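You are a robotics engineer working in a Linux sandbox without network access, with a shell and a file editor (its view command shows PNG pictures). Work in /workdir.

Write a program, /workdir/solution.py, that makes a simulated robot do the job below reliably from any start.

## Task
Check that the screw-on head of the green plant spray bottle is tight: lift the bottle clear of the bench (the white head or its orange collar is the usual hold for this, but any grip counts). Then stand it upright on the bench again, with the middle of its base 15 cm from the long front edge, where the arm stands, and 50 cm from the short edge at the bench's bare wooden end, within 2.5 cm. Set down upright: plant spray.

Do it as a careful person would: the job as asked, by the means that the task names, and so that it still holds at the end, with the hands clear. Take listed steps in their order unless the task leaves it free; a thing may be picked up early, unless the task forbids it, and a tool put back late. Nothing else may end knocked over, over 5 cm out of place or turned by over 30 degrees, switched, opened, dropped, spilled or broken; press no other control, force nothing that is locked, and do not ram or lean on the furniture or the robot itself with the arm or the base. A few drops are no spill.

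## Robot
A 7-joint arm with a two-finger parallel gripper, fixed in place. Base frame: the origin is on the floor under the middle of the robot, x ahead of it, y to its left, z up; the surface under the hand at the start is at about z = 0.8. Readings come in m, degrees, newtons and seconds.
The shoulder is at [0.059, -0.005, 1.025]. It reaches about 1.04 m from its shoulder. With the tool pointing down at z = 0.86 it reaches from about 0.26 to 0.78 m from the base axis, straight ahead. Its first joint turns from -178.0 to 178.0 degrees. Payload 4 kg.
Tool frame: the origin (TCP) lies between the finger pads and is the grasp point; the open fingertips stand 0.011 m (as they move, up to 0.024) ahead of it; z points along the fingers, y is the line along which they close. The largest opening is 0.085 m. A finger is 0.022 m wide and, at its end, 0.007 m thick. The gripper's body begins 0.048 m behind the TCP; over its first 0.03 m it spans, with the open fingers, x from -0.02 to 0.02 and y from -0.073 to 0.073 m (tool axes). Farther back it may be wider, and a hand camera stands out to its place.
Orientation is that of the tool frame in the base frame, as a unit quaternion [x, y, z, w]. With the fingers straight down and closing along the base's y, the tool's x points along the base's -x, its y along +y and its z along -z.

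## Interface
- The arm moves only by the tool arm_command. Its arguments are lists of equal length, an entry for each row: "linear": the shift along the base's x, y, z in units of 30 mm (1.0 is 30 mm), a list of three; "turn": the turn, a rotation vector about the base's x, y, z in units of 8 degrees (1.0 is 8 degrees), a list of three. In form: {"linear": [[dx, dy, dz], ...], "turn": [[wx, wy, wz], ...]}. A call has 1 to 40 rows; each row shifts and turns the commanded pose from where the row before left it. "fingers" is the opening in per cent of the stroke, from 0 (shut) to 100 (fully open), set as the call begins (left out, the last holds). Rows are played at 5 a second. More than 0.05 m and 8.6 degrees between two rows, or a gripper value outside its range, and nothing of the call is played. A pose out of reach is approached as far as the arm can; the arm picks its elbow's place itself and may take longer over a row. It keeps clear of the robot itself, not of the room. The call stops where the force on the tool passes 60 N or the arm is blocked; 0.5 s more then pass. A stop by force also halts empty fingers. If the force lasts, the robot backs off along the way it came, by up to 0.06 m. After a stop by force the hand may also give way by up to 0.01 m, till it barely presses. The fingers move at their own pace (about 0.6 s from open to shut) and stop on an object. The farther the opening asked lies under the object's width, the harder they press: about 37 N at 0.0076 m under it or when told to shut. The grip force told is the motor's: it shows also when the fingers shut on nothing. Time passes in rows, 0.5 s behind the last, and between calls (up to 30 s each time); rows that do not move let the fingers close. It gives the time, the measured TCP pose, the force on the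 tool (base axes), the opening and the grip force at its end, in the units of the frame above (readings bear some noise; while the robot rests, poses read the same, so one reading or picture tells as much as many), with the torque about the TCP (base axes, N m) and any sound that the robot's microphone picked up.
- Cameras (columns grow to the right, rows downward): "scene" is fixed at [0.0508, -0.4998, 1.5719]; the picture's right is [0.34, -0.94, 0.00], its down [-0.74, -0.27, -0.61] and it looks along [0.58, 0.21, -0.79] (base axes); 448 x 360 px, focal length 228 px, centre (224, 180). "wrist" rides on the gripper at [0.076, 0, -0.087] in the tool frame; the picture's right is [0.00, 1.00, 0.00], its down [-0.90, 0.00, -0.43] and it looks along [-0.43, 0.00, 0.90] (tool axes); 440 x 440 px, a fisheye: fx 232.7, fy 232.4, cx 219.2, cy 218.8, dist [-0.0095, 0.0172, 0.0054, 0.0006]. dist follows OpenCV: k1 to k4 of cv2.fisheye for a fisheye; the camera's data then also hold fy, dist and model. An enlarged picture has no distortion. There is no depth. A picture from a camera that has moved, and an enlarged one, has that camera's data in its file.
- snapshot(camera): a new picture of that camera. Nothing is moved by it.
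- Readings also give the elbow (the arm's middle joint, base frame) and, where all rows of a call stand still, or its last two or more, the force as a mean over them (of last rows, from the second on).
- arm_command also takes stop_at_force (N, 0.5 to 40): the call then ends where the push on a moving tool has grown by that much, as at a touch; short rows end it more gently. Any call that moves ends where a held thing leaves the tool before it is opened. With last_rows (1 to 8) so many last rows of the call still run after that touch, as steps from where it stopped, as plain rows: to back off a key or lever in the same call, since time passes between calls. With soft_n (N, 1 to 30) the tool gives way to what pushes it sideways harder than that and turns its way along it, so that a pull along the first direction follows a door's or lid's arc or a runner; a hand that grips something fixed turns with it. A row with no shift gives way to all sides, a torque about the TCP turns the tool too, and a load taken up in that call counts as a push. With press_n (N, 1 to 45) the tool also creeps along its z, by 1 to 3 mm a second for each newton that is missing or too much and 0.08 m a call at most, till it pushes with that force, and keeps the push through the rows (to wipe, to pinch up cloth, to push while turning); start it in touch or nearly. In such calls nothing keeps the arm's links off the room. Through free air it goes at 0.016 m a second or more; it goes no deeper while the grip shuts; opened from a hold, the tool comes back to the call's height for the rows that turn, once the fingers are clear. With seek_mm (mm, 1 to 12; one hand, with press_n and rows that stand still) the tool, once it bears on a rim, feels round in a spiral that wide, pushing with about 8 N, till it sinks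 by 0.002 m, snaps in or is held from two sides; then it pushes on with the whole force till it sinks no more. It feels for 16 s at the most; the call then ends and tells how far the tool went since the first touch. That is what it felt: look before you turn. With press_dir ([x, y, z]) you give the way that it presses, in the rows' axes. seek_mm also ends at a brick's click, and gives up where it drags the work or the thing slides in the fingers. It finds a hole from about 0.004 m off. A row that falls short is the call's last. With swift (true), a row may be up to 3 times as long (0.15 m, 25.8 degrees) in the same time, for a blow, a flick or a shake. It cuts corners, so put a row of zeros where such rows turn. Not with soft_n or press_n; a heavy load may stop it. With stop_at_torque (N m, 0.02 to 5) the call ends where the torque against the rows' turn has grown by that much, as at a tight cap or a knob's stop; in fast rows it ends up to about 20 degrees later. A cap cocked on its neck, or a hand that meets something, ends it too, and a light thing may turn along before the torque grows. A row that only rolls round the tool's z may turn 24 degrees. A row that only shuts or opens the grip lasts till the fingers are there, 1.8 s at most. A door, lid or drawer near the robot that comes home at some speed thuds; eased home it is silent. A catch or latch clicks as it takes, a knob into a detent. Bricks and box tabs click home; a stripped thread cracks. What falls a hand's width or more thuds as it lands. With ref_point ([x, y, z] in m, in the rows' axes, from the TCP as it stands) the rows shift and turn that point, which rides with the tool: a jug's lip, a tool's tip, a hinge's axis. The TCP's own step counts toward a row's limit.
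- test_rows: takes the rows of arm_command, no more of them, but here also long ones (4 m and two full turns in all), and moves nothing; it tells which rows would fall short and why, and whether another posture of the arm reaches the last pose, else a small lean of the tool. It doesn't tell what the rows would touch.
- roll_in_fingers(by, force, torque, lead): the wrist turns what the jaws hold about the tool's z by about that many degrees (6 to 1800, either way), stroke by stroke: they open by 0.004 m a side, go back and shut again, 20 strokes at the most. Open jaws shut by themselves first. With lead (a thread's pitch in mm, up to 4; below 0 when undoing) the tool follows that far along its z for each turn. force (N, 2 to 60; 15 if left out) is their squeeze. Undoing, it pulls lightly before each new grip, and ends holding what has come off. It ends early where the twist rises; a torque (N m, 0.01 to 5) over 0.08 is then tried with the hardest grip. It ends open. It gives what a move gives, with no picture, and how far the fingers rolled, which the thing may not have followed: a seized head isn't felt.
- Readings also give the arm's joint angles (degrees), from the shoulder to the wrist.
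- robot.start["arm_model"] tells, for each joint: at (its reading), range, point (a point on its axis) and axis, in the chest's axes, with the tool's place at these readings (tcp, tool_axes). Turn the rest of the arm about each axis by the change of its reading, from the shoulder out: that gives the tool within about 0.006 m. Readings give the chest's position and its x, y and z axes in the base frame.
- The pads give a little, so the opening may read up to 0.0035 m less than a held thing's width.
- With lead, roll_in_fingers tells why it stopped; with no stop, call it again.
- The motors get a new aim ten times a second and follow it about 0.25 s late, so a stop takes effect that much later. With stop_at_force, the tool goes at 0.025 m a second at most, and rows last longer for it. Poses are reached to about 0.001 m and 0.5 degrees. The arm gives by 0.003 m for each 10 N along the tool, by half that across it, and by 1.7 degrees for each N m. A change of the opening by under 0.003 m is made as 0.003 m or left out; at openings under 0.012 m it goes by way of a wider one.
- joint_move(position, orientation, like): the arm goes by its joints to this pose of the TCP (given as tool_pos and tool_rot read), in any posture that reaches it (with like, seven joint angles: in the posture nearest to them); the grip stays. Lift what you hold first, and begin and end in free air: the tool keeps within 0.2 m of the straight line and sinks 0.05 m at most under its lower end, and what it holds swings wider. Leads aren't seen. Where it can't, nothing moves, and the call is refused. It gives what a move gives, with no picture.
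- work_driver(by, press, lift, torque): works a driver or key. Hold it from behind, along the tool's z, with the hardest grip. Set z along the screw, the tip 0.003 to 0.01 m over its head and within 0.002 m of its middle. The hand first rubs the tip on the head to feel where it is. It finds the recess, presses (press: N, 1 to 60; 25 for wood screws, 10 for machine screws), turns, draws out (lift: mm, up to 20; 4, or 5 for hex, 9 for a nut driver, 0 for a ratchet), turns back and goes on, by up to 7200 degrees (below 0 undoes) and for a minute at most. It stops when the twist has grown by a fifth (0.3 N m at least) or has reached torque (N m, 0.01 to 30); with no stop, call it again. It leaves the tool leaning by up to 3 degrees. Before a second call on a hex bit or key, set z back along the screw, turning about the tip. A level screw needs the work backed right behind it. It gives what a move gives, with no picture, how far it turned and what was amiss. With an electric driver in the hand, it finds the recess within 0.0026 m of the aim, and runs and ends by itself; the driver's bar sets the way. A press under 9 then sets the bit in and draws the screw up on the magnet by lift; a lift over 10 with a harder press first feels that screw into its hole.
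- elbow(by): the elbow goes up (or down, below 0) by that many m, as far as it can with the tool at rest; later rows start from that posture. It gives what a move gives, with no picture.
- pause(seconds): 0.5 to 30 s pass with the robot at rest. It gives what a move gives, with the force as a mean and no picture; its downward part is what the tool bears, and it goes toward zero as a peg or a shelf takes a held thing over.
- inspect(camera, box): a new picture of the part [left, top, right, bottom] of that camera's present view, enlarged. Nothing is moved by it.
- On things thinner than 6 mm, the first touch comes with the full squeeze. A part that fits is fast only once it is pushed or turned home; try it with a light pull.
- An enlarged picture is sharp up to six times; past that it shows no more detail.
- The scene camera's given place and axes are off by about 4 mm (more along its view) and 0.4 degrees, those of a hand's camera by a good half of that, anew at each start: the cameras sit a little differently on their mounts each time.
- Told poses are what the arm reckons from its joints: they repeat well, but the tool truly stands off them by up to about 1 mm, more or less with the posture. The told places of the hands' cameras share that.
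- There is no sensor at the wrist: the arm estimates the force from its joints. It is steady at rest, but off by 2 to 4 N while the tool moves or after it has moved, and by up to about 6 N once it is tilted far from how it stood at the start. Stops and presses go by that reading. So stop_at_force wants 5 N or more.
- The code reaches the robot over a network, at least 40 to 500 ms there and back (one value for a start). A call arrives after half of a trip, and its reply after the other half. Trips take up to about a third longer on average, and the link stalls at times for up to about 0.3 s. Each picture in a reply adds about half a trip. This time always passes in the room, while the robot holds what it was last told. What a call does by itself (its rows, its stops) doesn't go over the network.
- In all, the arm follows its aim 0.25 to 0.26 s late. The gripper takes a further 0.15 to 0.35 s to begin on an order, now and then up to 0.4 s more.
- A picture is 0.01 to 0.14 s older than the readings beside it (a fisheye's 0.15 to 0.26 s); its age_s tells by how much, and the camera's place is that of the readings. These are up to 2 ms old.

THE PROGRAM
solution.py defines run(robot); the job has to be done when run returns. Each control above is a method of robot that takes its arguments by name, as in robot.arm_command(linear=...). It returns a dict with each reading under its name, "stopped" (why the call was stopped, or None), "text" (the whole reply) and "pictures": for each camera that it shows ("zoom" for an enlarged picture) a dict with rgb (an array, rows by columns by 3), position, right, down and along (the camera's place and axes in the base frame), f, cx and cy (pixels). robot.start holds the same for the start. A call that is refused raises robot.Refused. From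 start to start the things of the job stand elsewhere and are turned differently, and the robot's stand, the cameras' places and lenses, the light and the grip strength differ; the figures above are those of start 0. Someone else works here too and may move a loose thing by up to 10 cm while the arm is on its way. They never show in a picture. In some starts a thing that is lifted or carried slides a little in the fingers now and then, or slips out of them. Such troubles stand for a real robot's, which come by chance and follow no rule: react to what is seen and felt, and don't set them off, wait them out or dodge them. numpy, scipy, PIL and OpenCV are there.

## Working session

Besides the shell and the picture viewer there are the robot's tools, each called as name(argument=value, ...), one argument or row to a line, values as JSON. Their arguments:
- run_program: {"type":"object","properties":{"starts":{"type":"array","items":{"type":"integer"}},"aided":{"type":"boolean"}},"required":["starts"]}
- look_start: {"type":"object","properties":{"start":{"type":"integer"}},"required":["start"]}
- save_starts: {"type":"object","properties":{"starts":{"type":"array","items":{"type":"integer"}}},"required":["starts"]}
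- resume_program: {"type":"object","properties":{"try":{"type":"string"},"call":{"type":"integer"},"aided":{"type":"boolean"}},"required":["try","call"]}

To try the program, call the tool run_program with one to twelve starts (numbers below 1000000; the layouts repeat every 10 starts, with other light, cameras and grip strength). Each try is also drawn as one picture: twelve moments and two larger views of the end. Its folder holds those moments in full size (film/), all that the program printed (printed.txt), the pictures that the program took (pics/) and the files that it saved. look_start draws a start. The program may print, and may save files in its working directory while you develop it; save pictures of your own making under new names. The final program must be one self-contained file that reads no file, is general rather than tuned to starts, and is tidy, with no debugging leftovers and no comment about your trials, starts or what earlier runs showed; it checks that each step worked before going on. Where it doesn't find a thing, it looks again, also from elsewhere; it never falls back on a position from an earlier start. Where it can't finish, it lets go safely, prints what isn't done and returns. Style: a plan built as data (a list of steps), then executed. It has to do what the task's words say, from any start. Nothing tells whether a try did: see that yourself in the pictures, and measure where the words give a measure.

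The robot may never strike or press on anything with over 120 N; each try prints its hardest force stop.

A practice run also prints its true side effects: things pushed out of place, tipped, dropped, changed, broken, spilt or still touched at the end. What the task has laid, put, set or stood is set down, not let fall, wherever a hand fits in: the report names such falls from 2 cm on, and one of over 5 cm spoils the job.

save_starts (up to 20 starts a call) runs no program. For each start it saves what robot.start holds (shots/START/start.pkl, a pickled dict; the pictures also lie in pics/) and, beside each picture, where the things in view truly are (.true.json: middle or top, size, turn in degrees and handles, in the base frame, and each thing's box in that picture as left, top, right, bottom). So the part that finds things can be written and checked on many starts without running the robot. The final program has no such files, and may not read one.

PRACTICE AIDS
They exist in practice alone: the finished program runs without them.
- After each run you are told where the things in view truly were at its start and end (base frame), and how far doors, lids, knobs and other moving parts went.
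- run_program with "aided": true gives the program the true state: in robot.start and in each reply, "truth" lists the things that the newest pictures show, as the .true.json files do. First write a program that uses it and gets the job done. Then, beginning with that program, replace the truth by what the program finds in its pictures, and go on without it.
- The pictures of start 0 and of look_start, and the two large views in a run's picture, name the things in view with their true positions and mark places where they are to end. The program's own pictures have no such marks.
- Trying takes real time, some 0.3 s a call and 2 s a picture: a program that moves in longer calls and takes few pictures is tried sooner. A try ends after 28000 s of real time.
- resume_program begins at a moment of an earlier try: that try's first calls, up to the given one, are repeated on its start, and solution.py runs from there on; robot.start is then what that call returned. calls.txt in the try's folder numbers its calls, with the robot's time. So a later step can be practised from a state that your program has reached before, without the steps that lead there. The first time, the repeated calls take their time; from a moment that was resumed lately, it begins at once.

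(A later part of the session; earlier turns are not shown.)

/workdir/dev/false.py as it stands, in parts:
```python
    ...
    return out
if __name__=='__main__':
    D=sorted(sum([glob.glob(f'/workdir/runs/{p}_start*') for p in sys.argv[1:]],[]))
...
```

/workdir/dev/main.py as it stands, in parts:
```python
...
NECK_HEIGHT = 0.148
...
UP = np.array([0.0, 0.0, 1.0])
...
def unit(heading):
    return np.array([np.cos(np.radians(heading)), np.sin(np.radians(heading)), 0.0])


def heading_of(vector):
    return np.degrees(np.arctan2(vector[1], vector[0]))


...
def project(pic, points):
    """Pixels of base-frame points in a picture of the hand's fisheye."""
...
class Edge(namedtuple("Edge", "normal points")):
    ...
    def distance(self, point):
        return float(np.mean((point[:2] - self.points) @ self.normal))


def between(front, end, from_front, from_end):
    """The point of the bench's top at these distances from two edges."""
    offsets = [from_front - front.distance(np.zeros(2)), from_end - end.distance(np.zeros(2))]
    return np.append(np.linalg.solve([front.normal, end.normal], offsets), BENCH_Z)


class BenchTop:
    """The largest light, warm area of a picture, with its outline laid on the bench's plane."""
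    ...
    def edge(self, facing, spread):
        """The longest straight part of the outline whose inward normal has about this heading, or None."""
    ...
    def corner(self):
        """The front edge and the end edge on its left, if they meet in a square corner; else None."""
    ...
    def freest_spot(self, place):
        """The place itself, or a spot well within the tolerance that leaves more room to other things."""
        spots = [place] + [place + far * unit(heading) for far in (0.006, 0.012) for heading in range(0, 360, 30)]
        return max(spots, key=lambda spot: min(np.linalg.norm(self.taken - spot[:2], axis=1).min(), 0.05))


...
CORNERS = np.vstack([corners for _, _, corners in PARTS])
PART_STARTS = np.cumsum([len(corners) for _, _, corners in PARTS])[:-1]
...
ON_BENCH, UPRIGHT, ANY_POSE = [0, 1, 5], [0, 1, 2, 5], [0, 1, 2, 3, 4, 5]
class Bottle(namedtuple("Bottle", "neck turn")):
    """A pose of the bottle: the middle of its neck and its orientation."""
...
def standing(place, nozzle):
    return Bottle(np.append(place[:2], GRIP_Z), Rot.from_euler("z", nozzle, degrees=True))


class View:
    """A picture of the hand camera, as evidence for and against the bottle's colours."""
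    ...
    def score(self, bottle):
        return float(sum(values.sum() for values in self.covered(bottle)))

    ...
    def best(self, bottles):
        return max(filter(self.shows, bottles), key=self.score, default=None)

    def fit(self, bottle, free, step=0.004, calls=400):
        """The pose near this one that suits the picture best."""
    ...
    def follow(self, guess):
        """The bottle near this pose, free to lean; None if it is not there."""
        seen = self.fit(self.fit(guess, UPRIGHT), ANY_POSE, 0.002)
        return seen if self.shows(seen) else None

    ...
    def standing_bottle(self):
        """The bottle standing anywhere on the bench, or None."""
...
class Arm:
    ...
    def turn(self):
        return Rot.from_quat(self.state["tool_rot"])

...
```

run_program(
  starts=[100,101,102,103,104,105,106,107,108,109],
)

```text
start 100: the program ran to its end; ended at 104 s after 48 calls; force stops 0; side effects: none; picture: runs/019_start100/film.png
truly, at the start (base frame, m): plant spray middle [0.586, -0.362, 0.912], turned -90.0 degrees; bench front top [0.545, -0.24, 0.8], turned -90.0 degrees; plant spray trigger middle [0.586, -0.331, 0.98], turned to -0.0 degrees (shut 0.0, open 20.0)
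truly, at the end (base frame, m): plant spray middle [0.563, 0.301, 0.912], turned -45.0 degrees; bench front top [0.545, -0.24, 0.8], turned -90.0 degrees; plant spray trigger middle [0.541, 0.323, 0.98], turned to -0.0 degrees (shut 0.0, open 20.0)
truly, parts that move: plant spray trigger turns from 0 (shut) to 20 (open) degrees: -0 at the start, -0 to -0 on the way, -0 at the end; pliers handle turns from 0 (shut) to 14 (open) degrees: 14 at the start, 14 to 14 on the way, 14 at the end; front clamp screw turns from 0 (shut) to 1440 (open) degrees: 0 at the start, 0 to 0 on the way, 0 at the end; front clamp jaw slides from 0 (shut) to 12 (open) mm: 0 at the start, 0 to 0 on the way, 0 at the end; side clamp screw turns from 0 (shut) to 1440 (open) degrees: 0 at the start, 0 to 0 on the way, 0 at the end; red mini drawer slides from 0 (shut) to 88 (open) mm: 0 at the start, 0 to 0 on the way, 0 at the end; blue mini drawer slides from 0 (shut) to 88 (open) mm: -0 at the start, -0 to -0 on the way, -0 at the end; green mini drawer slides from 0 (shut) to 88 (open) mm: -0 at the start, -0 to -0 on the way, -0 at the end
The bottle was lifted and stands upright 3 mm from its measured place.

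start 101: the program ran to its end; ended at 94 s after 46 calls; force stops 0; side effects: none; picture: runs/019_start101/film.png
truly, at the start (base frame, m): plant spray middle [0.549, -0.254, 0.912], turned -90.0 degrees; plant spray trigger middle [0.549, -0.223, 0.98], turned to -0.0 degrees (shut 0.0, open 20.0)
truly, at the end (base frame, m): plant spray middle [0.613, 0.253, 0.912], turned -40.0 degrees; bench front top [0.595, -0.29, 0.8], turned -90.0 degrees; plant spray trigger middle [0.589, 0.273, 0.98], turned to -0.0 degrees (shut 0.0, open 20.0); flat-nose pliers middle [0.602, 0.393, 0.807], turned -90.0 degrees; pliers handle middle [0.635, 0.402, 0.806], turned to 14.0 degrees (shut 0.0, open 14.0)
truly, parts that move: plant spray trigger turns from 0 (shut) to 20 (open) degrees: -0 at the start, -0 to -0 on the way, -0 at the end; pliers handle turns from 0 (shut) to 14 (open) degrees: 14 at the start, 14 to 14 on the way, 14 at the end; front clamp screw turns from 0 (shut) to 1440 (open) degrees: 0 at the start, 0 to 0 on the way, 0 at the end; front clamp jaw slides from 0 (shut) to 12 (open) mm: 0 at the start, 0 to 0 on the way, 0 at the end; side clamp screw turns from 0 (shut) to 1440 (open) degrees: 0 at the start, 0 to 0 on the way, 0 at the end; red mini drawer slides from 0 (shut) to 88 (open) mm: 0 at the start, 0 to 0 on the way, 0 at the end; blue mini drawer slides from 0 (shut) to 88 (open) mm: -0 at the start, -0 to -0 on the way, -0 at the end; green mini drawer slides from 0 (shut) to 88 (open) mm: -0 at the start, -0 to -0 on the way, -0 at the end
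The bottle was lifted and stands upright 1 mm from its measured place.

start 102: the program ran to its end; ended at 88 s after 43 calls; force stops 0; side effects: none; picture: runs/019_start102/film.png
truly, at the start (base frame, m): plant spray middle [0.468, -0.087, 0.912], turned -90.0 degrees; bench front top [0.545, -0.29, 0.8], turned -90.0 degrees; plant spray trigger middle [0.468, -0.056, 0.98], turned to -0.0 degrees (shut 0.0, open 20.0)
truly, at the end (base frame, m): plant spray middle [0.567, 0.261, 0.912], turned -84.0 degrees; bench front top [0.545, -0.29, 0.8], turned -90.0 degrees; plant spray trigger middle [0.564, 0.292, 0.98], turned to -0.0 degrees (shut 0.0, open 20.0)
truly, parts that move: plant spray trigger turns from 0 (shut) to 20 (open) degrees: -0 at the start, -0 to -0 on the way, -0 at the end; front clamp screw turns from 0 (shut) to 1440 (open) degrees: 0 at the start, 0 to 0 on the way, 0 at the end; pliers handle turns from 0 (shut) to 14 (open) degrees: 14 at the start, 14 to 14 on the way, 14 at the end; front clamp jaw slides from 0 (shut) to 12 (open) mm: 0 at the start, 0 to 0 on the way, 0 at the end; red mini drawer slides from 0 (shut) to 88 (open) mm: 0 at the start, 0 to 0 on the way, 0 at the end; blue mini drawer slides from 0 (shut) to 88 (open) mm: -0 at the start, -0 to -0 on the way, -0 at the end; green mini drawer slides from 0 (shut) to 88 (open) mm: -0 at the start, -0 to -0 on the way, -0 at the end; pink mini drawer slides from 0 (shut) to 88 (open) mm: -0 at the start, -0 to -0 on the way, -0 at the end
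The bottle was lifted and stands upright 3 mm from its measured place.

start 103: the program ran to its end; ended at 94 s after 46 calls; force stops 0; side effects: none; picture: runs/019_start103/film.png
truly, at the start (base frame, m): plant spray middle [0.617, -0.225, 0.912], turned -90.0 degrees; bench front top [0.545, -0.29, 0.8], turned -90.0 degrees; plant spray trigger middle [0.617, -0.194, 0.98], turned to -0.0 degrees (shut 0.0, open 20.0)
truly, at the end (base frame, m): plant spray middle [0.562, 0.253, 0.912], turned -39.0 degrees; bench front top [0.545, -0.29, 0.8], turned -90.0 degrees; plant spray trigger middle [0.538, 0.273, 0.98], turned to -0.0 degrees (shut 0.0, open 20.0)
truly, parts that move: plant spray trigger turns from 0 (shut) to 20 (open) degrees: -0 at the start, -0 to -0 on the way, -0 at the end; front clamp screw turns from 0 (shut) to 1440 (open) degrees: 0 at the start, 0 to 0 on the way, 0 at the end; pliers handle turns from 0 (shut) to 14 (open) degrees: 14 at the start, 14 to 14 on the way, 14 at the end; front clamp jaw slides from 0 (shut) to 12 (open) mm: 0 at the start, 0 to 0 on the way, 0 at the end; side clamp screw turns from 0 (shut) to 1440 (open) degrees: 0 at the start, 0 to 0 on the way, 0 at the end; red mini drawer slides from 0 (shut) to 88 (open) mm: 0 at the start, 0 to 0 on the way, 0 at the end; blue mini drawer slides from 0 (shut) to 88 (open) mm: -0 at the start, -0 to -0 on the way, -0 at the end; green mini drawer slides from 0 (shut) to 88 (open) mm: -0 at the start, -0 to -0 on the way, -0 at the end
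The bottle was lifted and stands upright 4 mm from its measured place.

start 104: the program ran to its end; ended at 96 s after 46 calls; force stops 0; side effects: none; picture: runs/019_start104/film.png
truly, at the start (base frame, m): plant spray middle [0.632, -0.292, 0.912], turned -90.0 degrees; bench front top [0.595, -0.34, 0.8], turned -90.0 degrees; plant spray trigger middle [0.632, -0.261, 0.98], turned to -0.0 degrees (shut 0.0, open 20.0)
truly, at the end (base frame, m): plant spray middle [0.611, 0.207, 0.912], turned -49.0 degrees; bench front top [0.595, -0.34, 0.8], turned -90.0 degrees; plant spray trigger middle [0.591, 0.23, 0.98], turned to -0.0 degrees (shut 0.0, open 20.0); flat-nose pliers middle [0.602, 0.352, 0.807], turned -90.0 degrees; pliers handle middle [0.635, 0.361, 0.806], turned to 14.0 degrees (shut 0.0, open 14.0)
truly, parts that move: plant spray trigger turns from 0 (shut) to 20 (open) degrees: -0 at the start, -0 to -0 on the way, -0 at the end; pliers handle turns from 0 (shut) to 14 (open) degrees: 14 at the start, 14 to 14 on the way, 14 at the end; front clamp screw turns from 0 (shut) to 1440 (open) degrees: 0 at the start, 0 to 0 on the way, 0 at the end; front clamp jaw slides from 0 (shut) to 12 (open) mm: 0 at the start, 0 to 0 on the way, 0 at the end; side clamp screw turns from 0 (shut) to 1440 (open) degrees: 0 at the start, 0 to 0 on the way, 0 at the end; red mini drawer slides from 0 (shut) to 88 (open) mm: 0 at the start, 0 to 0 on the way, 0 at the end; blue mini drawer slides from 0 (shut) to 88 (open) mm: -0 at the start, -0 to -0 on the way, -0 at the end; green mini drawer slides from 0 (shut) to 88 (open) mm: -0 at the start, -0 to -0 on the way, -0 at the end
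The bottle was lifted and stands upright 2 mm from its measured place.

start 105: the program ran to its end; ended at 90 s after 44 calls; force stops 0; side effects: none; picture: runs/019_start105/film.png
truly, at the start (base frame, m): plant spray middle [0.694, -0.131, 0.912], turned -90.0 degrees; bench front top [0.645, -0.29, 0.8], turned -90.0 degrees; front clamp screw middle [0.808, 0.41, 0.823], turned to 0.0 degrees (shut 0.0, open 1440.0)
truly, at the end (base frame, m): plant spray middle [0.668, 0.266, 0.912], turned -90.0 degrees; bench front top [0.645, -0.29, 0.8], turned -90.0 degrees; plant spray trigger middle [0.668, 0.297, 0.98], turned to -0.0 degrees (shut 0.0, open 20.0)
truly, parts that move: front clamp screw turns from 0 (shut) to 1440 (open) degrees: 0 at the start, 0 to 0 on the way, 0 at the end; pliers handle turns from 0 (shut) to 14 (open) degrees: 14 at the start, 14 to 14 on the way, 14 at the end; front clamp jaw slides from 0 (shut) to 12 (open) mm: 0 at the start, 0 to 0 on the way, 0 at the end; plant spray trigger turns from 0 (shut) to 20 (open) degrees: -0 at the start, -0 to -0 on the way, -0 at the end; red mini drawer slides from 0 (shut) to 88 (open) mm: 0 at the start, 0 to 0 on the way, 0 at the end; blue mini drawer slides from 0 (shut) to 88 (open) mm: -0 at the start, -0 to -0 on the way, -0 at the end; green mini drawer slides from 0 (shut) to 88 (open) mm: -0 at the start, -0 to -0 on the way, -0 at the end; pink mini drawer slides from 0 (shut) to 88 (open) mm: -0 at the start, -0 to -0 on the way, -0 at the end
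The bottle was lifted and stands upright 3 mm from its measured place.

start 106: the program ran to its end; ended at 90 s after 44 calls; force stops 0; side effects: none; picture: runs/019_start106/film.png
truly, at the start (base frame, m): plant spray middle [0.711, -0.083, 0.912], turned -90.0 degrees; bench front top [0.645, -0.29, 0.8], turned -90.0 degrees; plant spray trigger middle [0.711, -0.052, 0.98], turned to -0.0 degrees (shut 0.0, open 20.0)
truly, at the end (base frame, m): plant spray middle [0.666, 0.256, 0.912], turned -90.0 degrees; bench front top [0.645, -0.29, 0.8], turned -90.0 degrees; plant spray trigger middle [0.666, 0.287, 0.98], turned to -0.0 degrees (shut 0.0, open 20.0); flat-nose pliers middle [0.652, 0.401, 0.807], turned -90.0 degrees; pliers handle middle [0.685, 0.41, 0.806], turned to 14.0 degrees (shut 0.0, open 14.0)
truly, parts that move: plant spray trigger turns from 0 (shut) to 20 (open) degrees: -0 at the start, -0 to -0 on the way, -0 at the end; pliers handle turns from 0 (shut) to 14 (open) degrees: 14 at the start, 14 to 14 on the way, 14 at the end; front clamp screw turns from 0 (shut) to 1440 (open) degrees: 0 at the start, 0 to 0 on the way, 0 at the end; front clamp jaw slides from 0 (shut) to 12 (open) mm: 0 at the start, 0 to 0 on the way, 0 at the end; side clamp screw turns from 0 (shut) to 1440 (open) degrees: 0 at the start, 0 to 0 on the way, 0 at the end; blue mini drawer slides from 0 (shut) to 88 (open) mm: -0 at the start, -0 to -0 on the way, -0 at the end; red mini drawer slides from 0 (shut) to 88 (open) mm: 0 at the start, 0 to 0 on the way, 0 at the end; green mini drawer slides from 0 (shut) to 88 (open) mm: -0 at the start, -0 to -0 on the way, -0 at the end
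The bottle was lifted and stands upright 2 mm from its measured place.

start 107: the program ran to its end; ended at 82 s after 41 calls; force stops 0; side effects: none; picture: runs/019_start107/film.png
truly, at the start (base frame, m): plant spray middle [0.691, 0.079, 0.912], turned -90.0 degrees; bench front top [0.595, -0.24, 0.8], turned -90.0 degrees
truly, at the end (base frame, m): plant spray middle [0.618, 0.305, 0.912], turned -94.0 degrees; plant spray trigger middle [0.62, 0.336, 0.98], turned to -0.0 degrees (shut 0.0, open 20.0)
truly, parts that move: pliers handle turns from 0 (shut) to 14 (open) degrees: 14 at the start, 14 to 14 on the way, 14 at the end; front clamp screw turns from 0 (shut) to 1440 (open) degrees: 0 at the start, 0 to 0 on the way, 0 at the end; front clamp jaw slides from 0 (shut) to 12 (open) mm: 0 at the start, 0 to 0 on the way, 0 at the end; side clamp screw turns from 0 (shut) to 1440 (open) degrees: 0 at the start, 0 to 0 on the way, 0 at the end; plant spray trigger turns from 0 (shut) to 20 (open) degrees: -0 at the start, -0 to -0 on the way, -0 at the end; red mini drawer slides from 0 (shut) to 88 (open) mm: 0 at the start, 0 to 0 on the way, 0 at the end; blue mini drawer slides from 0 (shut) to 88 (open) mm: -0 at the start, -0 to -0 on the way, -0 at the end; green mini drawer slides from 0 (shut) to 88 (open) mm: -0 at the start, -0 to -0 on the way, -0 at the end
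The bottle was lifted and stands upright 0 mm from its measured place.

start 108: the program ran to its end; ended at 93 s after 43 calls; force stops 0; side effects: none; picture: runs/019_start108/film.png
truly, at the start (base frame, m): plant spray middle [0.638, -0.178, 0.912], turned -90.0 degrees; bench front top [0.595, -0.29, 0.8], turned -90.0 degrees; plant spray trigger middle [0.638, -0.147, 0.98], turned to -0.0 degrees (shut 0.0, open 20.0)
truly, at the end (base frame, m): plant spray middle [0.615, 0.248, 0.912], turned -100.0 degrees; bench front top [0.595, -0.29, 0.8], turned -90.0 degrees; plant spray trigger middle [0.621, 0.279, 0.98], turned to -0.0 degrees (shut 0.0, open 20.0)
truly, parts that move: plant spray trigger turns from 0 (shut) to 20 (open) degrees: -0 at the start, -0 to -0 on the way, -0 at the end; pliers handle turns from 0 (shut) to 14 (open) degrees: 14 at the start, 14 to 14 on the way, 14 at the end; front clamp screw turns from 0 (shut) to 1440 (open) degrees: 0 at the start, 0 to 0 on the way, 0 at the end; front clamp jaw slides from 0 (shut) to 12 (open) mm: 0 at the start, 0 to 0 on the way, 0 at the end; side clamp screw turns from 0 (shut) to 1440 (open) degrees: 0 at the start, 0 to 0 on the way, 0 at the end; red mini drawer slides from 0 (shut) to 88 (open) mm: 0 at the start, 0 to 0 on the way, 0 at the end; blue mini drawer slides from 0 (shut) to 88 (open) mm: -0 at the start, -0 to -0 on the way, -0 at the end; green mini drawer slides from 0 (shut) to 88 (open) mm: -0 at the start, -0 to -0 on the way, -0 at the end
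The bottle was lifted and stands upright 9 mm from its measured place.

start 109: the program ran to its end; ended at 86 s after 46 calls; force stops 0; side effects: none; picture: runs/019_start109/film.png
truly, at the start (base frame, m): plant spray middle [0.495, -0.324, 0.912], turned -90.0 degrees; bench front top [0.595, -0.29, 0.8], turned -90.0 degrees
truly, at the end (base frame, m): plant spray middle [0.614, 0.252, 0.912], turned -40.0 degrees; bench front top [0.595, -0.29, 0.8], turned -90.0 degrees; plant spray trigger middle [0.59, 0.271, 0.98], turned to -0.0 degrees (shut 0.0, open 20.0)
truly, parts that move: pliers handle turns from 0 (shut) to 14 (open) degrees: 14 at the start, 14 to 14 on the way, 14 at the end; front clamp screw turns from 0 (shut) to 1440 (open) degrees: 0 at the start, 0 to 0 on the way, 0 at the end; front clamp jaw slides from 0 (shut) to 12 (open) mm: 0 at the start, 0 to 0 on the way, 0 at the end; side clamp screw turns from 0 (shut) to 1440 (open) degrees: 0 at the start, 0 to 0 on the way, 0 at the end; plant spray trigger turns from 0 (shut) to 20 (open) degrees: -0 at the start, -0 to -0 on the way, -0 at the end; red mini drawer slides from 0 (shut) to 88 (open) mm: 0 at the start, 0 to 0 on the way, 0 at the end; blue mini drawer slides from 0 (shut) to 88 (open) mm: -0 at the start, -0 to -0 on the way, -0 at the end; green mini drawer slides from 0 (shut) to 88 (open) mm: -0 at the start, -0 to -0 on the way, -0 at the end
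The bottle was lifted and stands upright 2 mm from its measured place.
```

```bash
cd /workdir && ls runs/019_start100; cat > dev/err.py <<'E'
import sys,numpy as np
G={0:(.57,.30),1:(.62,.25),2:(.57,.25),3:(.57,.25),4:(.62,.20),5:(.67,.25),6:(.67,.25),7:(.62,.30),8:(.62,.25),9:(.62,.25)}
for l in sys.stdin:
    if not l.strip(): continue
    s,x,y,yaw=map(float,l.split())
    b=np.array([x,y])-0.008*np.array([np.cos(np.radians(yaw+180)),np.sin(np.radians(yaw+180))])
    e=(b-G[int(s)%10])*1000
    print(int(s),e.round(1),round(np.linalg.norm(e),1))
E
python3 dev/err.py <<'E'
100 .563 .301 -45
101 .613 .253 -40
102 .567 .261 -84
103 .562 .253 -39
104 .611 .207 -49
105 .668 .266 -90
106 .666 .256 -90
107 .618 .305 -94
108 .615 .248 -100
109 .614 .252 -40
E
cat runs/019_start108/calls.txt | cut -c1-220
```

```text
calls.txt
film
film.png
pics
printed.txt
solution.py
100 [-1.3 -4.7] 4.8
101 [-0.9 -2.1] 2.3
102 [-2.2  3. ] 3.7
103 [-1.8 -2. ] 2.7
104 [-3.8  1. ] 3.9
105 [-2.  8.] 8.2
106 [-4. -2.] 4.5
107 [-2.6 -3. ] 3.9
108 [-6.4 -9.9] 11.8
109 [ 0.1 -3.1] 3.1
1 10.5 s joint_move
2 10.6 s snapshot
3 14.6 s arm_command
4 14.7 s snapshot
5 16.3 s arm_command
6 22.8 s joint_move
7 23.0 s snapshot
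8 36.7 s joint_move
9 36.9 s snapshot
10 39.0 s arm_command
11 39.1 s snapshot
12 44.6 s arm_command
13 44.7 s snapshot
14 47.0 s arm_command
15 49.0 s arm_command
16 49.1 s snapshot
17 52.0 s arm_command
18 52.2 s snapshot
19 54.6 s arm_command
20 54.7 s snapshot
21 57.7 s arm_command
22 57.8 s snapshot
23 59.6 s arm_command
24 59.8 s snapshot
25 63.1 s arm_command
26 63.3 s snapshot
27 66.6 s arm_command
28 66.8 s snapshot
29 70.2 s arm_command
30 70.3 s snapshot
31 71.7 s arm_command
32 71.8 s snapshot
33 74.0 s arm_command
34 76.5 s arm_command
35 78.6 s arm_command
36 79.8 s arm_command
37 81.9 s arm_command
38 84.3 s arm_command
39 84.4 s snapshot
40 87.4 s arm_command
41 89.6 s arm_command
42 89.8 s snapshot
43 92.9 s arm_command
```

View /workdir/runs/019_start108/film.png

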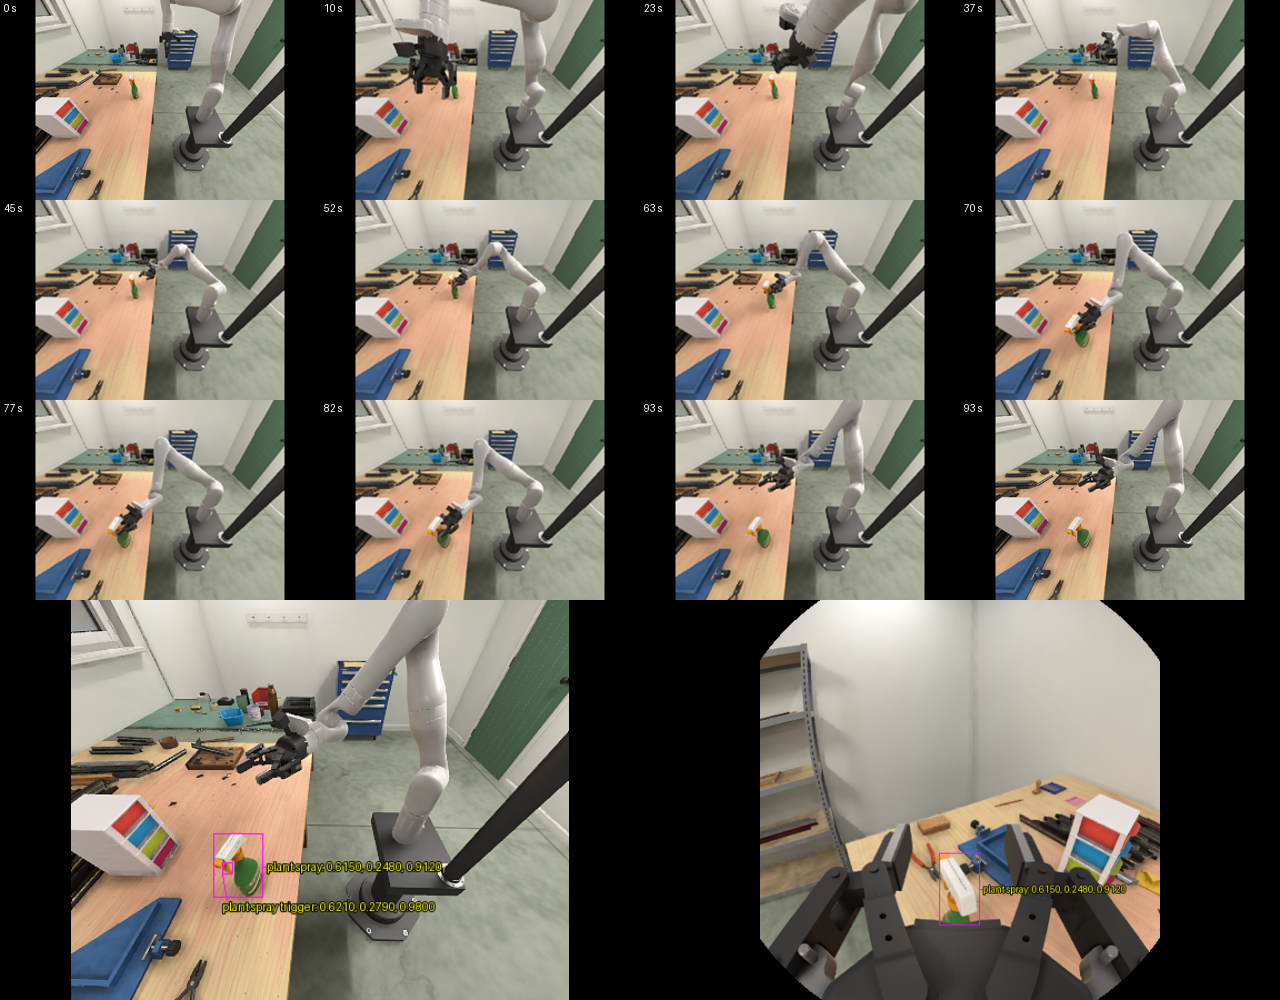

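```bash
cd /workdir && ls runs/019_start108/pics; cat runs/019_start108/pics/$(ls runs/019_start108/pics | grep json | sed -n 3p); cat dev/t_corner.py | head -30
```

```text
000_scene.json
000_scene.png
000_wrist.json
000_wrist.png
003_wrist.json
003_wrist.png
005_wrist.json
005_wrist.png
010_wrist.json
010_wrist.png
013_wrist.json
013_wrist.png
015_wrist.json
015_wrist.png
018_wrist.json
018_wrist.png
021_wrist.json
021_wrist.png
024_wrist.json
024_wrist.png
026_wrist.json
026_wrist.png
029_wrist.json
029_wrist.png
031_wrist.json
031_wrist.png
034_wrist.json
034_wrist.png
036_wrist.json
036_wrist.png
039_wrist.json
039_wrist.png
041_wrist.json
041_wrist.png
050_wrist.json
050_wrist.png
054_wrist.json
054_wrist.png
{"position": [0.5547, 0.2883, 1.3337], "right": [0.9662, -0.2579, 0.0033], "down": [-0.2558, -0.9602, -0.1123], "along": [0.0321, 0.1077, -0.9936], "f": 232.7, "cx": 219.2, "cy": 218.8, "fy": 232.4, "dist": [-0.0095, 0.0172, 0.0054, 0.0006], "model": "fisheye", "age_s": 0.179}import sys,glob,pickle,numpy as np
sys.path.insert(0,'/workdir/dev'); from main import *
G={0:(.57,.30),1:(.62,.25),2:(.57,.25),3:(.57,.25),4:(.62,.20),5:(.67,.25),6:(.67,.25),7:(.62,.30),8:(.62,.25),9:(.62,.25)}
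for d in sorted(sum([glob.glob(f'/workdir/runs/{p}_start*') for p in sys.argv[1:]],[])):
    s=int(d.split('start')[1]); pic=pickle.load(open(d+'/log.pkl','rb'))[0]['pic']; o=[]
    for dk in (0.62,0.48,0.75):
        t=BenchTop(pic,dk); c=t.corner()
        o.append(c and ((between(*c,.15,.5)[:2]-G[s%10])*1000).round().astype(int).tolist())
    print(s,o,end=' | ')
```

```bash
cd /workdir && cat > dev/off.py <<'E'
import sys,glob,json,numpy as np,cv2
sys.path.insert(0,'/workdir/dev'); from main import *
from PIL import Image
G={0:(.57,.30),1:(.62,.25),2:(.57,.25),3:(.57,.25),4:(.62,.20),5:(.67,.25),6:(.67,.25),7:(.62,.30),8:(.62,.25),9:(.62,.25)}
def load(p):
    j=json.load(open(p)); j={k:(np.array(v) if isinstance(v,list) else v) for k,v in j.items()}
    j['rgb']=np.array(Image.open(p[:-5]+'.png').convert('RGB')); return j
def pics(d): return [load(p) for p in sorted(glob.glob(d+'/pics/*_wrist.json'))[1:]]
if __name__=='__main__':
  for d in sorted(sum([glob.glob(f'/workdir/runs/{p}*') for p in sys.argv[1:]],[])):
    s=int(d.split('start')[1]); P=pics(d)
    for dk in (0.62,0.48,0.75):
        t=BenchTop(P[0],dk); c=t.corner()
        if c: break
    if not c: print(s,'no corner'); continue
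    front,end=c; first=between(front,end,.15,.5); used=None
    for dk2 in (0.62,0.48,0.75):
        cl=BenchTop(P[1],dk2).edge(heading_of(end.normal),2)
        if cl and abs(cl.distance(between(front,end,.15,0)))<0.035: end=cl; used=dk2; break
    pl=between(front,end,.15,.5); sp=t.freest_spot(pl)
    e=lambda p:((p[:2]-G[s%10])*1000).round(1)
    last=View(P[-1]); b=last.best(last.fit(g,UPRIGHT) for g in [last.standing_bottle()] if g)
    print(s,dk,used,'first',e(first),'place',e(pl),'spot',e(sp),'final seen',b and e(b.neck),b and round(b.nozzle),len(P))
E
python3 dev/off.py 019
```

```text
100 0.62 0.62 first [-3.1 -2.7] place [-3.1  3.3] spot [-3.1  3.3] final seen [-0.   4.3] 136 19
101 0.62 0.62 first [-1.5 -1.9] place [-1.5  0.3] spot [-1.5  0.3] final seen [-0.7  1. ] 142 18
102 0.62 0.62 first [-2.1  4.4] place [-2.1  3.7] spot [-2.1  3.7] final seen [-1.   4.7] 95 17
103 0.62 0.62 first [-0.7  0. ] place [-0.7  1.3] spot [-0.7  1.3] final seen [2.1 4.3] 143 18
104 0.62 0.62 first [-2.  -0.4] place [-2.  -0.8] spot [-2.  -0.8] final seen [-2.1 -0.1] 131 18
105 0.62 0.62 first [-5.4  8.1] place [-5.4  4.4] spot [-5.4  4.4] final seen [-4.7  7.3] 90 17
106 0.62 0.62 first [-2.6  1.5] place [-2.6  2.7] spot [-2.6  2.7] final seen [-4.7  0.6] 90 17
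107 0.62 0.62 first [ 0.3 -7.3] place [ 0.3 -2.7] spot [ 0.3 -2.7] final seen [ 0.1 -2.5] 87 16
108 0.62 0.62 first [-0.3  1. ] place [-0.3  2.3] spot [-0.3  2.3] final seen [-4.2 -5.6] 80 17
109 0.62 0.62 first [-3.3 -3.4] place [-3.3  0.1] spot [-3.3  0.1] final seen [-0.9 -0.1] 137 18
```

```bash
cd /workdir && python3 - <<'E'
import sys; sys.path.insert(0,'dev')
from off import *
P=pics('runs/019_start108')
ims=[cv2.resize(p['rgb'][130:400,100:340],None,fx=1.6,fy=1.6,interpolation=cv2.INTER_CUBIC) for p in [P[i] for i in (7,8,9,14,15,16)]]
Image.fromarray(np.vstack([np.hstack(ims[:3]),np.hstack(ims[3:])])).save('mine/s108.png')
for i,p in enumerate(P): print(i,p['position'],round(heading_of(p['along']),1))
E
```

```text
0 [0.5547 0.2883 1.3337] 73.4
1 [0.5653 0.5737 1.2161] 60.7
2 [0.4489 0.1511 1.3663] -44.8
3 [ 0.5394 -0.3253  1.2615] 55.2
4 [ 0.5266 -0.342   1.1472] 54.8
5 [ 0.5193 -0.3543  1.0249] 55.3
6 [ 0.5576 -0.3     1.0241] 55.5
7 [ 0.5896 -0.2535  1.0231] 55.2
8 [ 0.5898 -0.2531  1.0236] 55.2
9 [ 0.59   -0.2531  1.0939] 55.2
10 [ 0.5904 -0.2525  1.0535] 55.2
11 [ 0.5831 -0.1083  1.0549] 55.2
12 [0.5767 0.0356 1.0536] 55.2
13 [0.5699 0.1813 1.0538] 55.2
14 [0.569  0.175  1.0542] 55.1
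15 [0.5579 0.1584 1.0212] 55.2
16 [0.5008 0.0761 1.0221] 55.2
```

View /workdir/mine/s108.png

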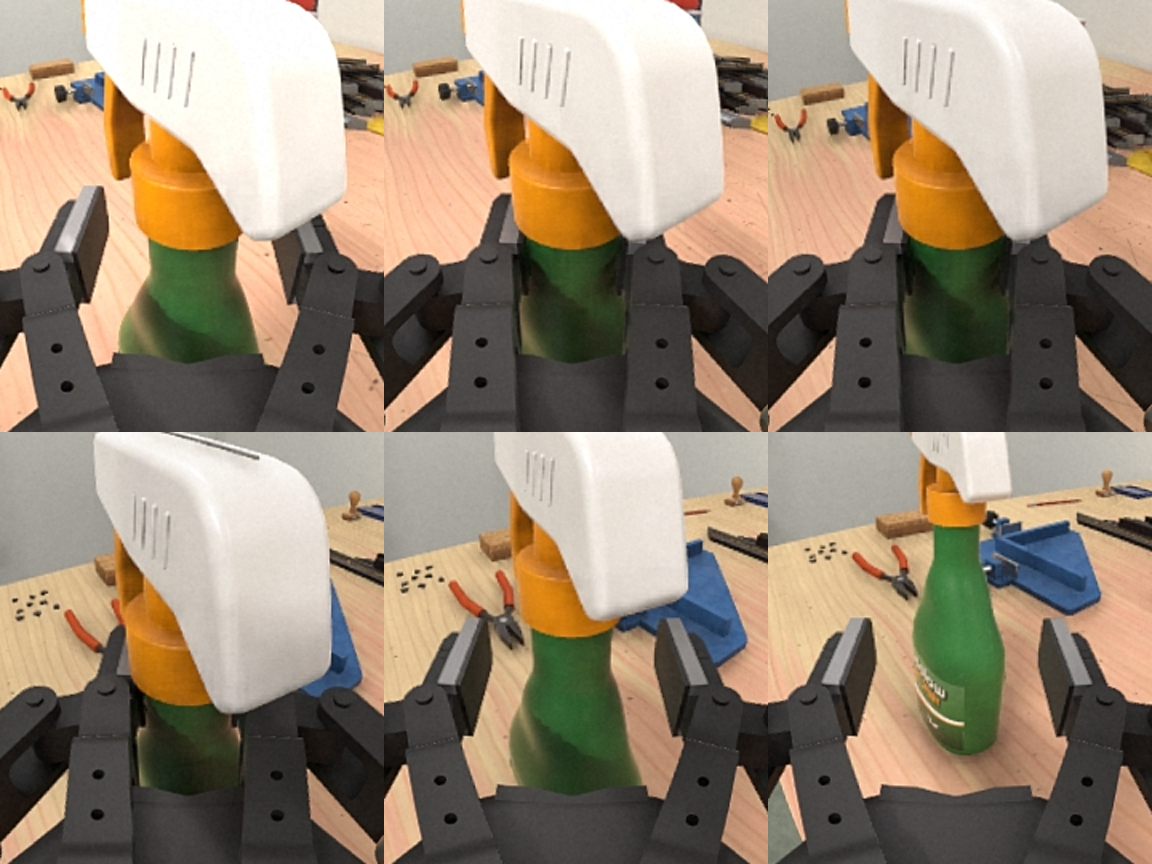

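```bash
cd /workdir && cat > dev/replay.py <<'E'
import sys; sys.path.insert(0,'/workdir/dev')
from off import *
def tool(p):
    Rc=np.array([p['right'],p['down'],p['along']]).T
    Rt=np.array([[0,1,0],[-.9027,0,-.4305],[-.4305,0,.9027]]).T
    R=Rot.from_matrix(Rc@np.linalg.inv(Rt)); return p['position']-R.apply([.076,0,-.087]),R
if __name__=='__main__':
    P=pics(sys.argv[1]); a,b=int(sys.argv[2]),int(sys.argv[3])
    pos,R=tool(P[a]); g=standing(pos,float(sys.argv[4]) if len(sys.argv)>4 else 90)
    held=Bottle(R.inv().apply(g.neck-pos),R.inv()*g.turn)
    for i in range(a,b+1):
        pos,R=tool(P[i]); v=View(P[i]); g=Bottle(pos+R.apply(held.neck),R*held.turn)
        s=v.follow(g); held=Bottle(R.inv().apply(s.neck-pos),R.inv()*s.turn)
        print(i,pos.round(4),'held',(held.neck*1000).round(1),'noz',round(s.nozzle,1),'tilt',round(s.tilt,1),'base-neck',((s.base-s.neck)[:2]*1000).round(1),'score',round(v.score(s)),round(v.score(g)))
E
python3 dev/replay.py runs/019_start108 7 14
```

```text
7 [ 0.6395 -0.1816  0.9477] held [-4.1  0.  -0.1] noz 90.9 tilt 0.6 base-neck [0.  1.7] score 6196 4566
8 [ 0.6396 -0.1817  0.9477] held [-4.6 -1.3  1.3] noz 91.1 tilt 0.5 base-neck [0.4 1.2] score 5916 5323
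9 [ 0.6398 -0.1816  1.0181] held [-3.7 -1.1  0.5] noz 90.7 tilt 1.0 base-neck [1.6 2.1] score 5999 5968
10 [ 0.6402 -0.1809  0.9777] held [-3.7 -1.1  0.5] noz 90.8 tilt 1.0 base-neck [1.6 2.1] score 5963 5960
11 [ 0.633  -0.0368  0.9791] held [-3.3 -0.9  0.4] noz 91.0 tilt 1.4 base-neck [2.8 2.2] score 5967 5946
12 [0.6265 0.1072 0.9778] held [-14.4  -1.6   4. ] noz 84.4 tilt 1.3 base-neck [2.1 2.6] score 3841 910
13 [0.6197 0.2529 0.978 ] held [-14.1  -2.    2.3] noz 84.7 tilt 1.2 base-neck [0.9 3.1] score 3937 3739
14 [0.6189 0.2465 0.9785] held [-13.   -2.1   1. ] noz 84.0 tilt 1.5 base-neck [-0.7  3.9] score 4020 3966
```

```bash
cd /workdir && cat > dev/t108.py <<'E'
import sys; sys.path.insert(0,'/workdir/dev')
from replay import *
P=pics('runs/019_start108'); out=[]
for i in (11,12,14):
    pos,R=tool(P[i]); v=View(P[i]); res=[]
    for dz in (-0.008,0,0.006):
      for dx in (-0.004,-0.008):
        for noz in (80,90):
            g=Bottle(pos+R.apply([dx,0,dz]),Rot.from_euler('z',noz,degrees=True))
            s=v.fit(v.fit(g,UPRIGHT),ANY_POSE,0.002); h=R.inv().apply(s.neck-pos)*1000
            res.append((v.score(s),h.round(1).tolist(),round(s.nozzle),round(s.tilt,1),s))
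    res.sort(key=lambda r:-r[0])
    for r in res[:3]+res[-2:]: print(i,round(r[0]),r[1:4])
    im=cv2.resize(P[i]['rgb'],None,fx=3,fy=3,interpolation=cv2.INTER_CUBIC); b=res[0][4]
    px=project(P[i],CORNERS@b.turn.as_matrix().T+b.base)*3+1
    for part in np.split(px.astype(np.int32),PART_STARTS): cv2.polylines(im,[cv2.convexHull(part)],True,(255,0,255),1)
    out.append(im[300:1150,380:900])
Image.fromarray(np.hstack(out)).save('mine/s108b.png')
E
python3 dev/t108.py
```

```text
11 5976 ([-3.3, -0.9, 0.3], 91, np.float64(1.3))
11 5970 ([-2.5, -0.4, -0.4], 91, np.float64(2.1))
11 5941 ([-3.9, -1.0, 0.7], 91, np.float64(0.9))
11 5917 ([-4.4, -1.3, 1.0], 91, np.float64(0.2))
11 5916 ([-4.6, -1.3, 1.3], 91, np.float64(0.6))
12 3983 ([-9.3, -1.5, -2.0], 83, np.float64(0.2))
12 3979 ([-10.2, -1.4, -1.2], 83, np.float64(0.0))
12 3976 ([-10.5, -1.7, -0.7], 83, np.float64(0.3))
12 3871 ([-14.7, -2.0, 3.6], 84, np.float64(0.3))
12 3860 ([-4.5, -1.6, -6.7], 82, np.float64(0.4))
14 4083 ([-9.5, -1.8, -3.0], 83, np.float64(0.6))
14 4082 ([-9.4, -1.9, -3.0], 83, np.float64(0.5))
14 4073 ([-10.2, -1.6, -2.4], 83, np.float64(0.1))
14 3671 ([-21.8, -2.5, 9.6], 86, np.float64(0.7))
14 3647 ([-22.8, -2.5, 10.2], 86, np.float64(0.9))
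```

View /workdir/mine/s108b.png

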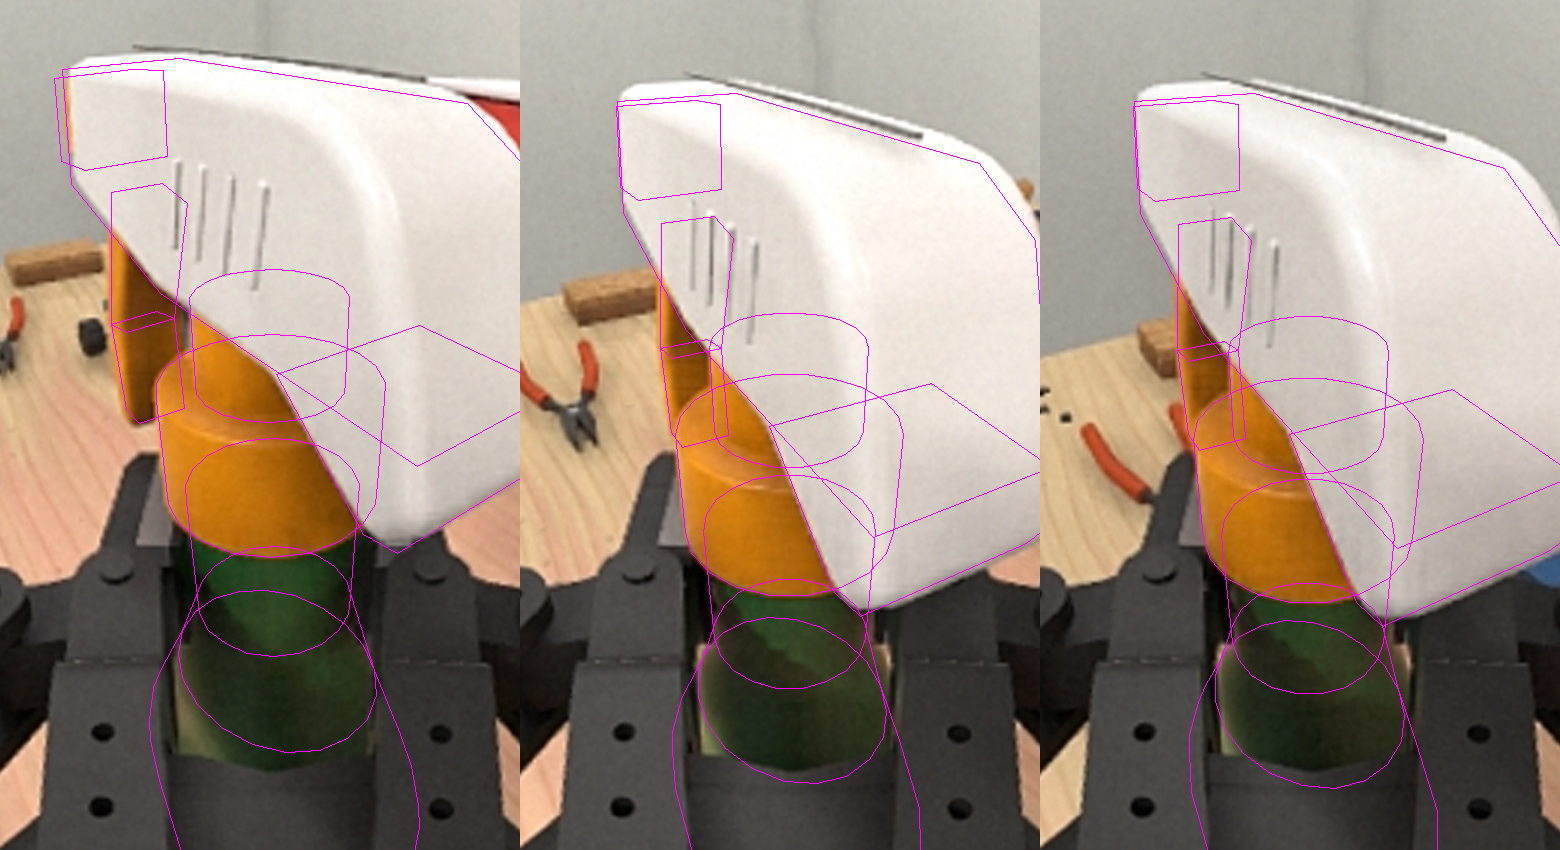

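```bash
cd /workdir && cat > dev/t_follow.py <<'E'
import sys,glob,pickle,numpy as np
sys.path.insert(0,'/workdir/dev'); from main import *
from multiprocessing import Pool
def f0(v,g): return v.fit(v.fit(g,UPRIGHT),ANY_POSE,0.002)
def f1(v,g): return v.fit(v.fit(g,ON_BENCH),ANY_POSE,0.002)
def f2(v,g): return v.fit(v.fit(v.fit(g,ON_BENCH),UPRIGHT,0.002),ANY_POSE,0.002)
def f3(v,g): return v.fit(max((v.fit(g,f) for f in (ON_BENCH,UPRIGHT)),key=v.score),ANY_POSE,0.002)
def f4(v,g): return max((v.fit(v.fit(g,f),ANY_POSE,0.002) for f in (ON_BENCH,UPRIGHT)),key=v.score)
FS=[f0,f1,f2,f3,f4]
def one(d):
    L=pickle.load(open(d+'/log.pkl','rb'))
    idx=[i for i,l in enumerate(L) if l['tag'][:4] in('lift','carr','set ')]
    if not idx or idx[-1]-idx[0]+1!=len(idx): return None
    idx=[idx[0]-2,idx[0]-1]+idx; out=[]
    V={i:View(L[i]['pic']) for i in idx}
    for f in FS:
        held=None; e=[]
        for i in idx:
            st=L[i]['state']; pos=np.array(st['tool_pos']); R=Rot.from_quat(st['tool_rot']); t=L[i]['truth'].get('plant spray')
            g=Bottle(pos+R.apply(held.neck),R*held.turn) if held else standing(pos,90)
            s=f(V[i],g); held=Bottle(R.inv().apply(s.neck-pos),R.inv()*s.turn)
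            if t:
                n=np.array(t['centre'])-0.008*unit(t['yaw']+180)+UP*(NECK_HEIGHT-0.1125)
                e.append((R.inv().apply(s.neck-n)*1000)[2])
        out.append((np.abs(e).max(),e[-1],e[-2]))
    return d.split('/')[-1],np.array(out)
D=sorted(sum([glob.glob(f'/workdir/runs/{p}_start*') for p in ('013','014','018')],[]))
with Pool(8) as p: R=[r for r in p.map(one,D) if r]
for n,o in R: print(n,o[:,0].round(1),o[:,2].round(1))
A=np.array([o for _,o in R]); print('max',A[:,:,0].max(0).round(1),'mean',A[:,:,0].mean(0).round(2),'rms last',np.sqrt((A[:,:,2]**2).mean(0)).round(2))
import replay
P=replay.pics('runs/019_start108')
for f in FS:
    held=None
    for i in range(7,15):
        pos,R=replay.tool(P[i]); g=Bottle(pos+R.apply(held.neck),R*held.turn) if held else standing(pos,90)
        s=f(View(P[i]),g); held=Bottle(R.inv().apply(s.neck-pos),R.inv()*s.turn)
        if i>=12: print(f.__name__,(held.neck*1000).round(1),end=' ')
    print()
E
nproc; time OMP_NUM_THREADS=1 python3 dev/t_follow.py
```

```text
2
013_start27 [2.6 2.  2.  2.6 2. ] [-0.2 -0.3 -0.3  0.3  0. ]
013_start36 [1.8 1.7 1.3 1.3 2.4] [-0.3 -0.7 -0.5 -0.2 -1.5]
013_start37 [1.3 1.3 1.6 1.6 1.6] [-1.3 -1.3 -1.6 -1.6 -1.6]
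013_start38 [1.8 1.5 1.4 1.8 1.8] [0.9 0.9 0.6 0.9 1. ]
013_start39 [3.8 3.5 3.9 3.7 3.6] [-3.3 -2.9 -3.3 -3.1 -3. ]
013_start40 [1.  1.3 1.2 1.4 1.3] [-0.9 -0.9 -1.1 -0.9 -1.3]
013_start41 [0.6 2.4 1.5 0.6 0.8] [-0.6 -1.  -0.6 -0.5 -0.1]
013_start42 [3.1 2.9 3.3 3.  3.3] [-2.8 -2.5 -3.3 -3.  -3.3]
013_start43 [1.2 1.4 1.1 1.2 1.2] [0.9 0.8 0.7 0.9 1.2]
013_start44 [0.8 1.8 0.8 0.8 0.5] [0.6 0.3 0.6 0.4 0.1]
013_start45 [4.5 3.  4.4 3.6 2.4] [4.5 0.1 0.6 1.1 1.7]
013_start47 [3.5 3.4 3.  3.6 3.4] [-3.5 -3.4 -2.9 -3.3 -3.2]
014_start50 [ 8.2 22.5 22.3 11.8  9.2] [ -6.2 -22.5 -22.3 -11.8  -9.2]
014_start51 [1.5 1.3 1.4 1.6 1.3] [ 0.8 -0.3  0.3  0.2  0.4]
014_start52 [4.5 4.  4.4 4.5 4.5] [3.2 3.3 3.  3.2 3.4]
014_start53 [5.2 4.8 5.1 5.  4.9] [4.  3.6 4.2 4.  4.1]
014_start55 [3.1 2.1 2.9 3.1 3. ] [ 0.1  0.6  0.2 -0.5  1. ]
014_start56 [1.5 1.5 1.5 1.5 1.4] [0.9 1.  1.  0.7 0.7]
014_start57 [ 8.2 35.8 25.8  8.2 11.2] [ 3.3 35.  24.6  3.3  1.7]
014_start58 [1.4 1.1 1.3 1.2 1.4] [ 0.2  0.6  0.9 -0.1  0.2]
014_start59 [1.1 1.1 0.8 1.2 1.3] [0.8 0.8 0.3 0.7 0.5]
018_start26 [6.8 3.4 5.9 6.8 5.2] [5.9 3.4 3.8 4.1 4.7]
018_start33 [1.9 2.5 1.8 2.1 2. ] [-1.5 -1.8 -1.6 -1.9 -1.7]
018_start37 [0.7 1.3 1.2 0.7 1.8] [-0.7 -1.3 -1.2 -0.7 -1.4]
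018_start54 [6.6 6.4 6.3 6.1 6.2] [5.6 5.8 5.5 5.5 5.6]
018_start60 [1.6 1.1 1.7 1.6 1.2] [-0.3 -1.1 -0.9 -0.3 -0.9]
018_start61 [2.5 2.5 2.1 2.1 2.1] [1.8 2.3 2.  1.7 1.7]
018_start62 [1.8 1.4 1.4 1.5 1.6] [-0.9 -1.  -1.2 -0.3 -1.3]
018_start65 [5.6 4.8 5.1 5.6 5.6] [5.1 4.4 3.8 4.2 4.7]
018_start68 [2.3 1.7 2.1 2.3 2.5] [0.7 0.9 1.2 0.7 1.7]
018_start69 [0.6 0.7 0.8 0.6 0.7] [-0.6 -0.7 -0.8 -0.6 -0.6]
max [ 8.2 35.8 25.8 11.8 11.2] mean [2.95 4.07 3.85 2.99 2.95] rms last [2.75 7.77 6.33 3.04 2.84]
f0 [-14.4  -1.6   4. ] f0 [-14.1  -2.    2.3] f0 [-13.   -2.1   1. ] 
f1 [-4.9 -0.9 -6.5] f1 [-4.9 -0.9 -7.5] f1 [-4.9 -0.9 -7.5] 
f2 [-6.1 -0.2 -3.3] f2 [-6.  -0.3 -4.6] f2 [-6.1 -0.3 -4.4] 
f3 [-17.4  -2.    7. ] f3 [-10.6  -2.2  -1.3] f3 [-10.6  -2.2  -1.3] 
f4 [-10.6  -2.7   1.5] f4 [-10.6  -2.6  -0.1] f4 [-10.5  -2.6  -0.2] 
real	0m39.915s
user	1m14.459s
sys	0m1.008s
```

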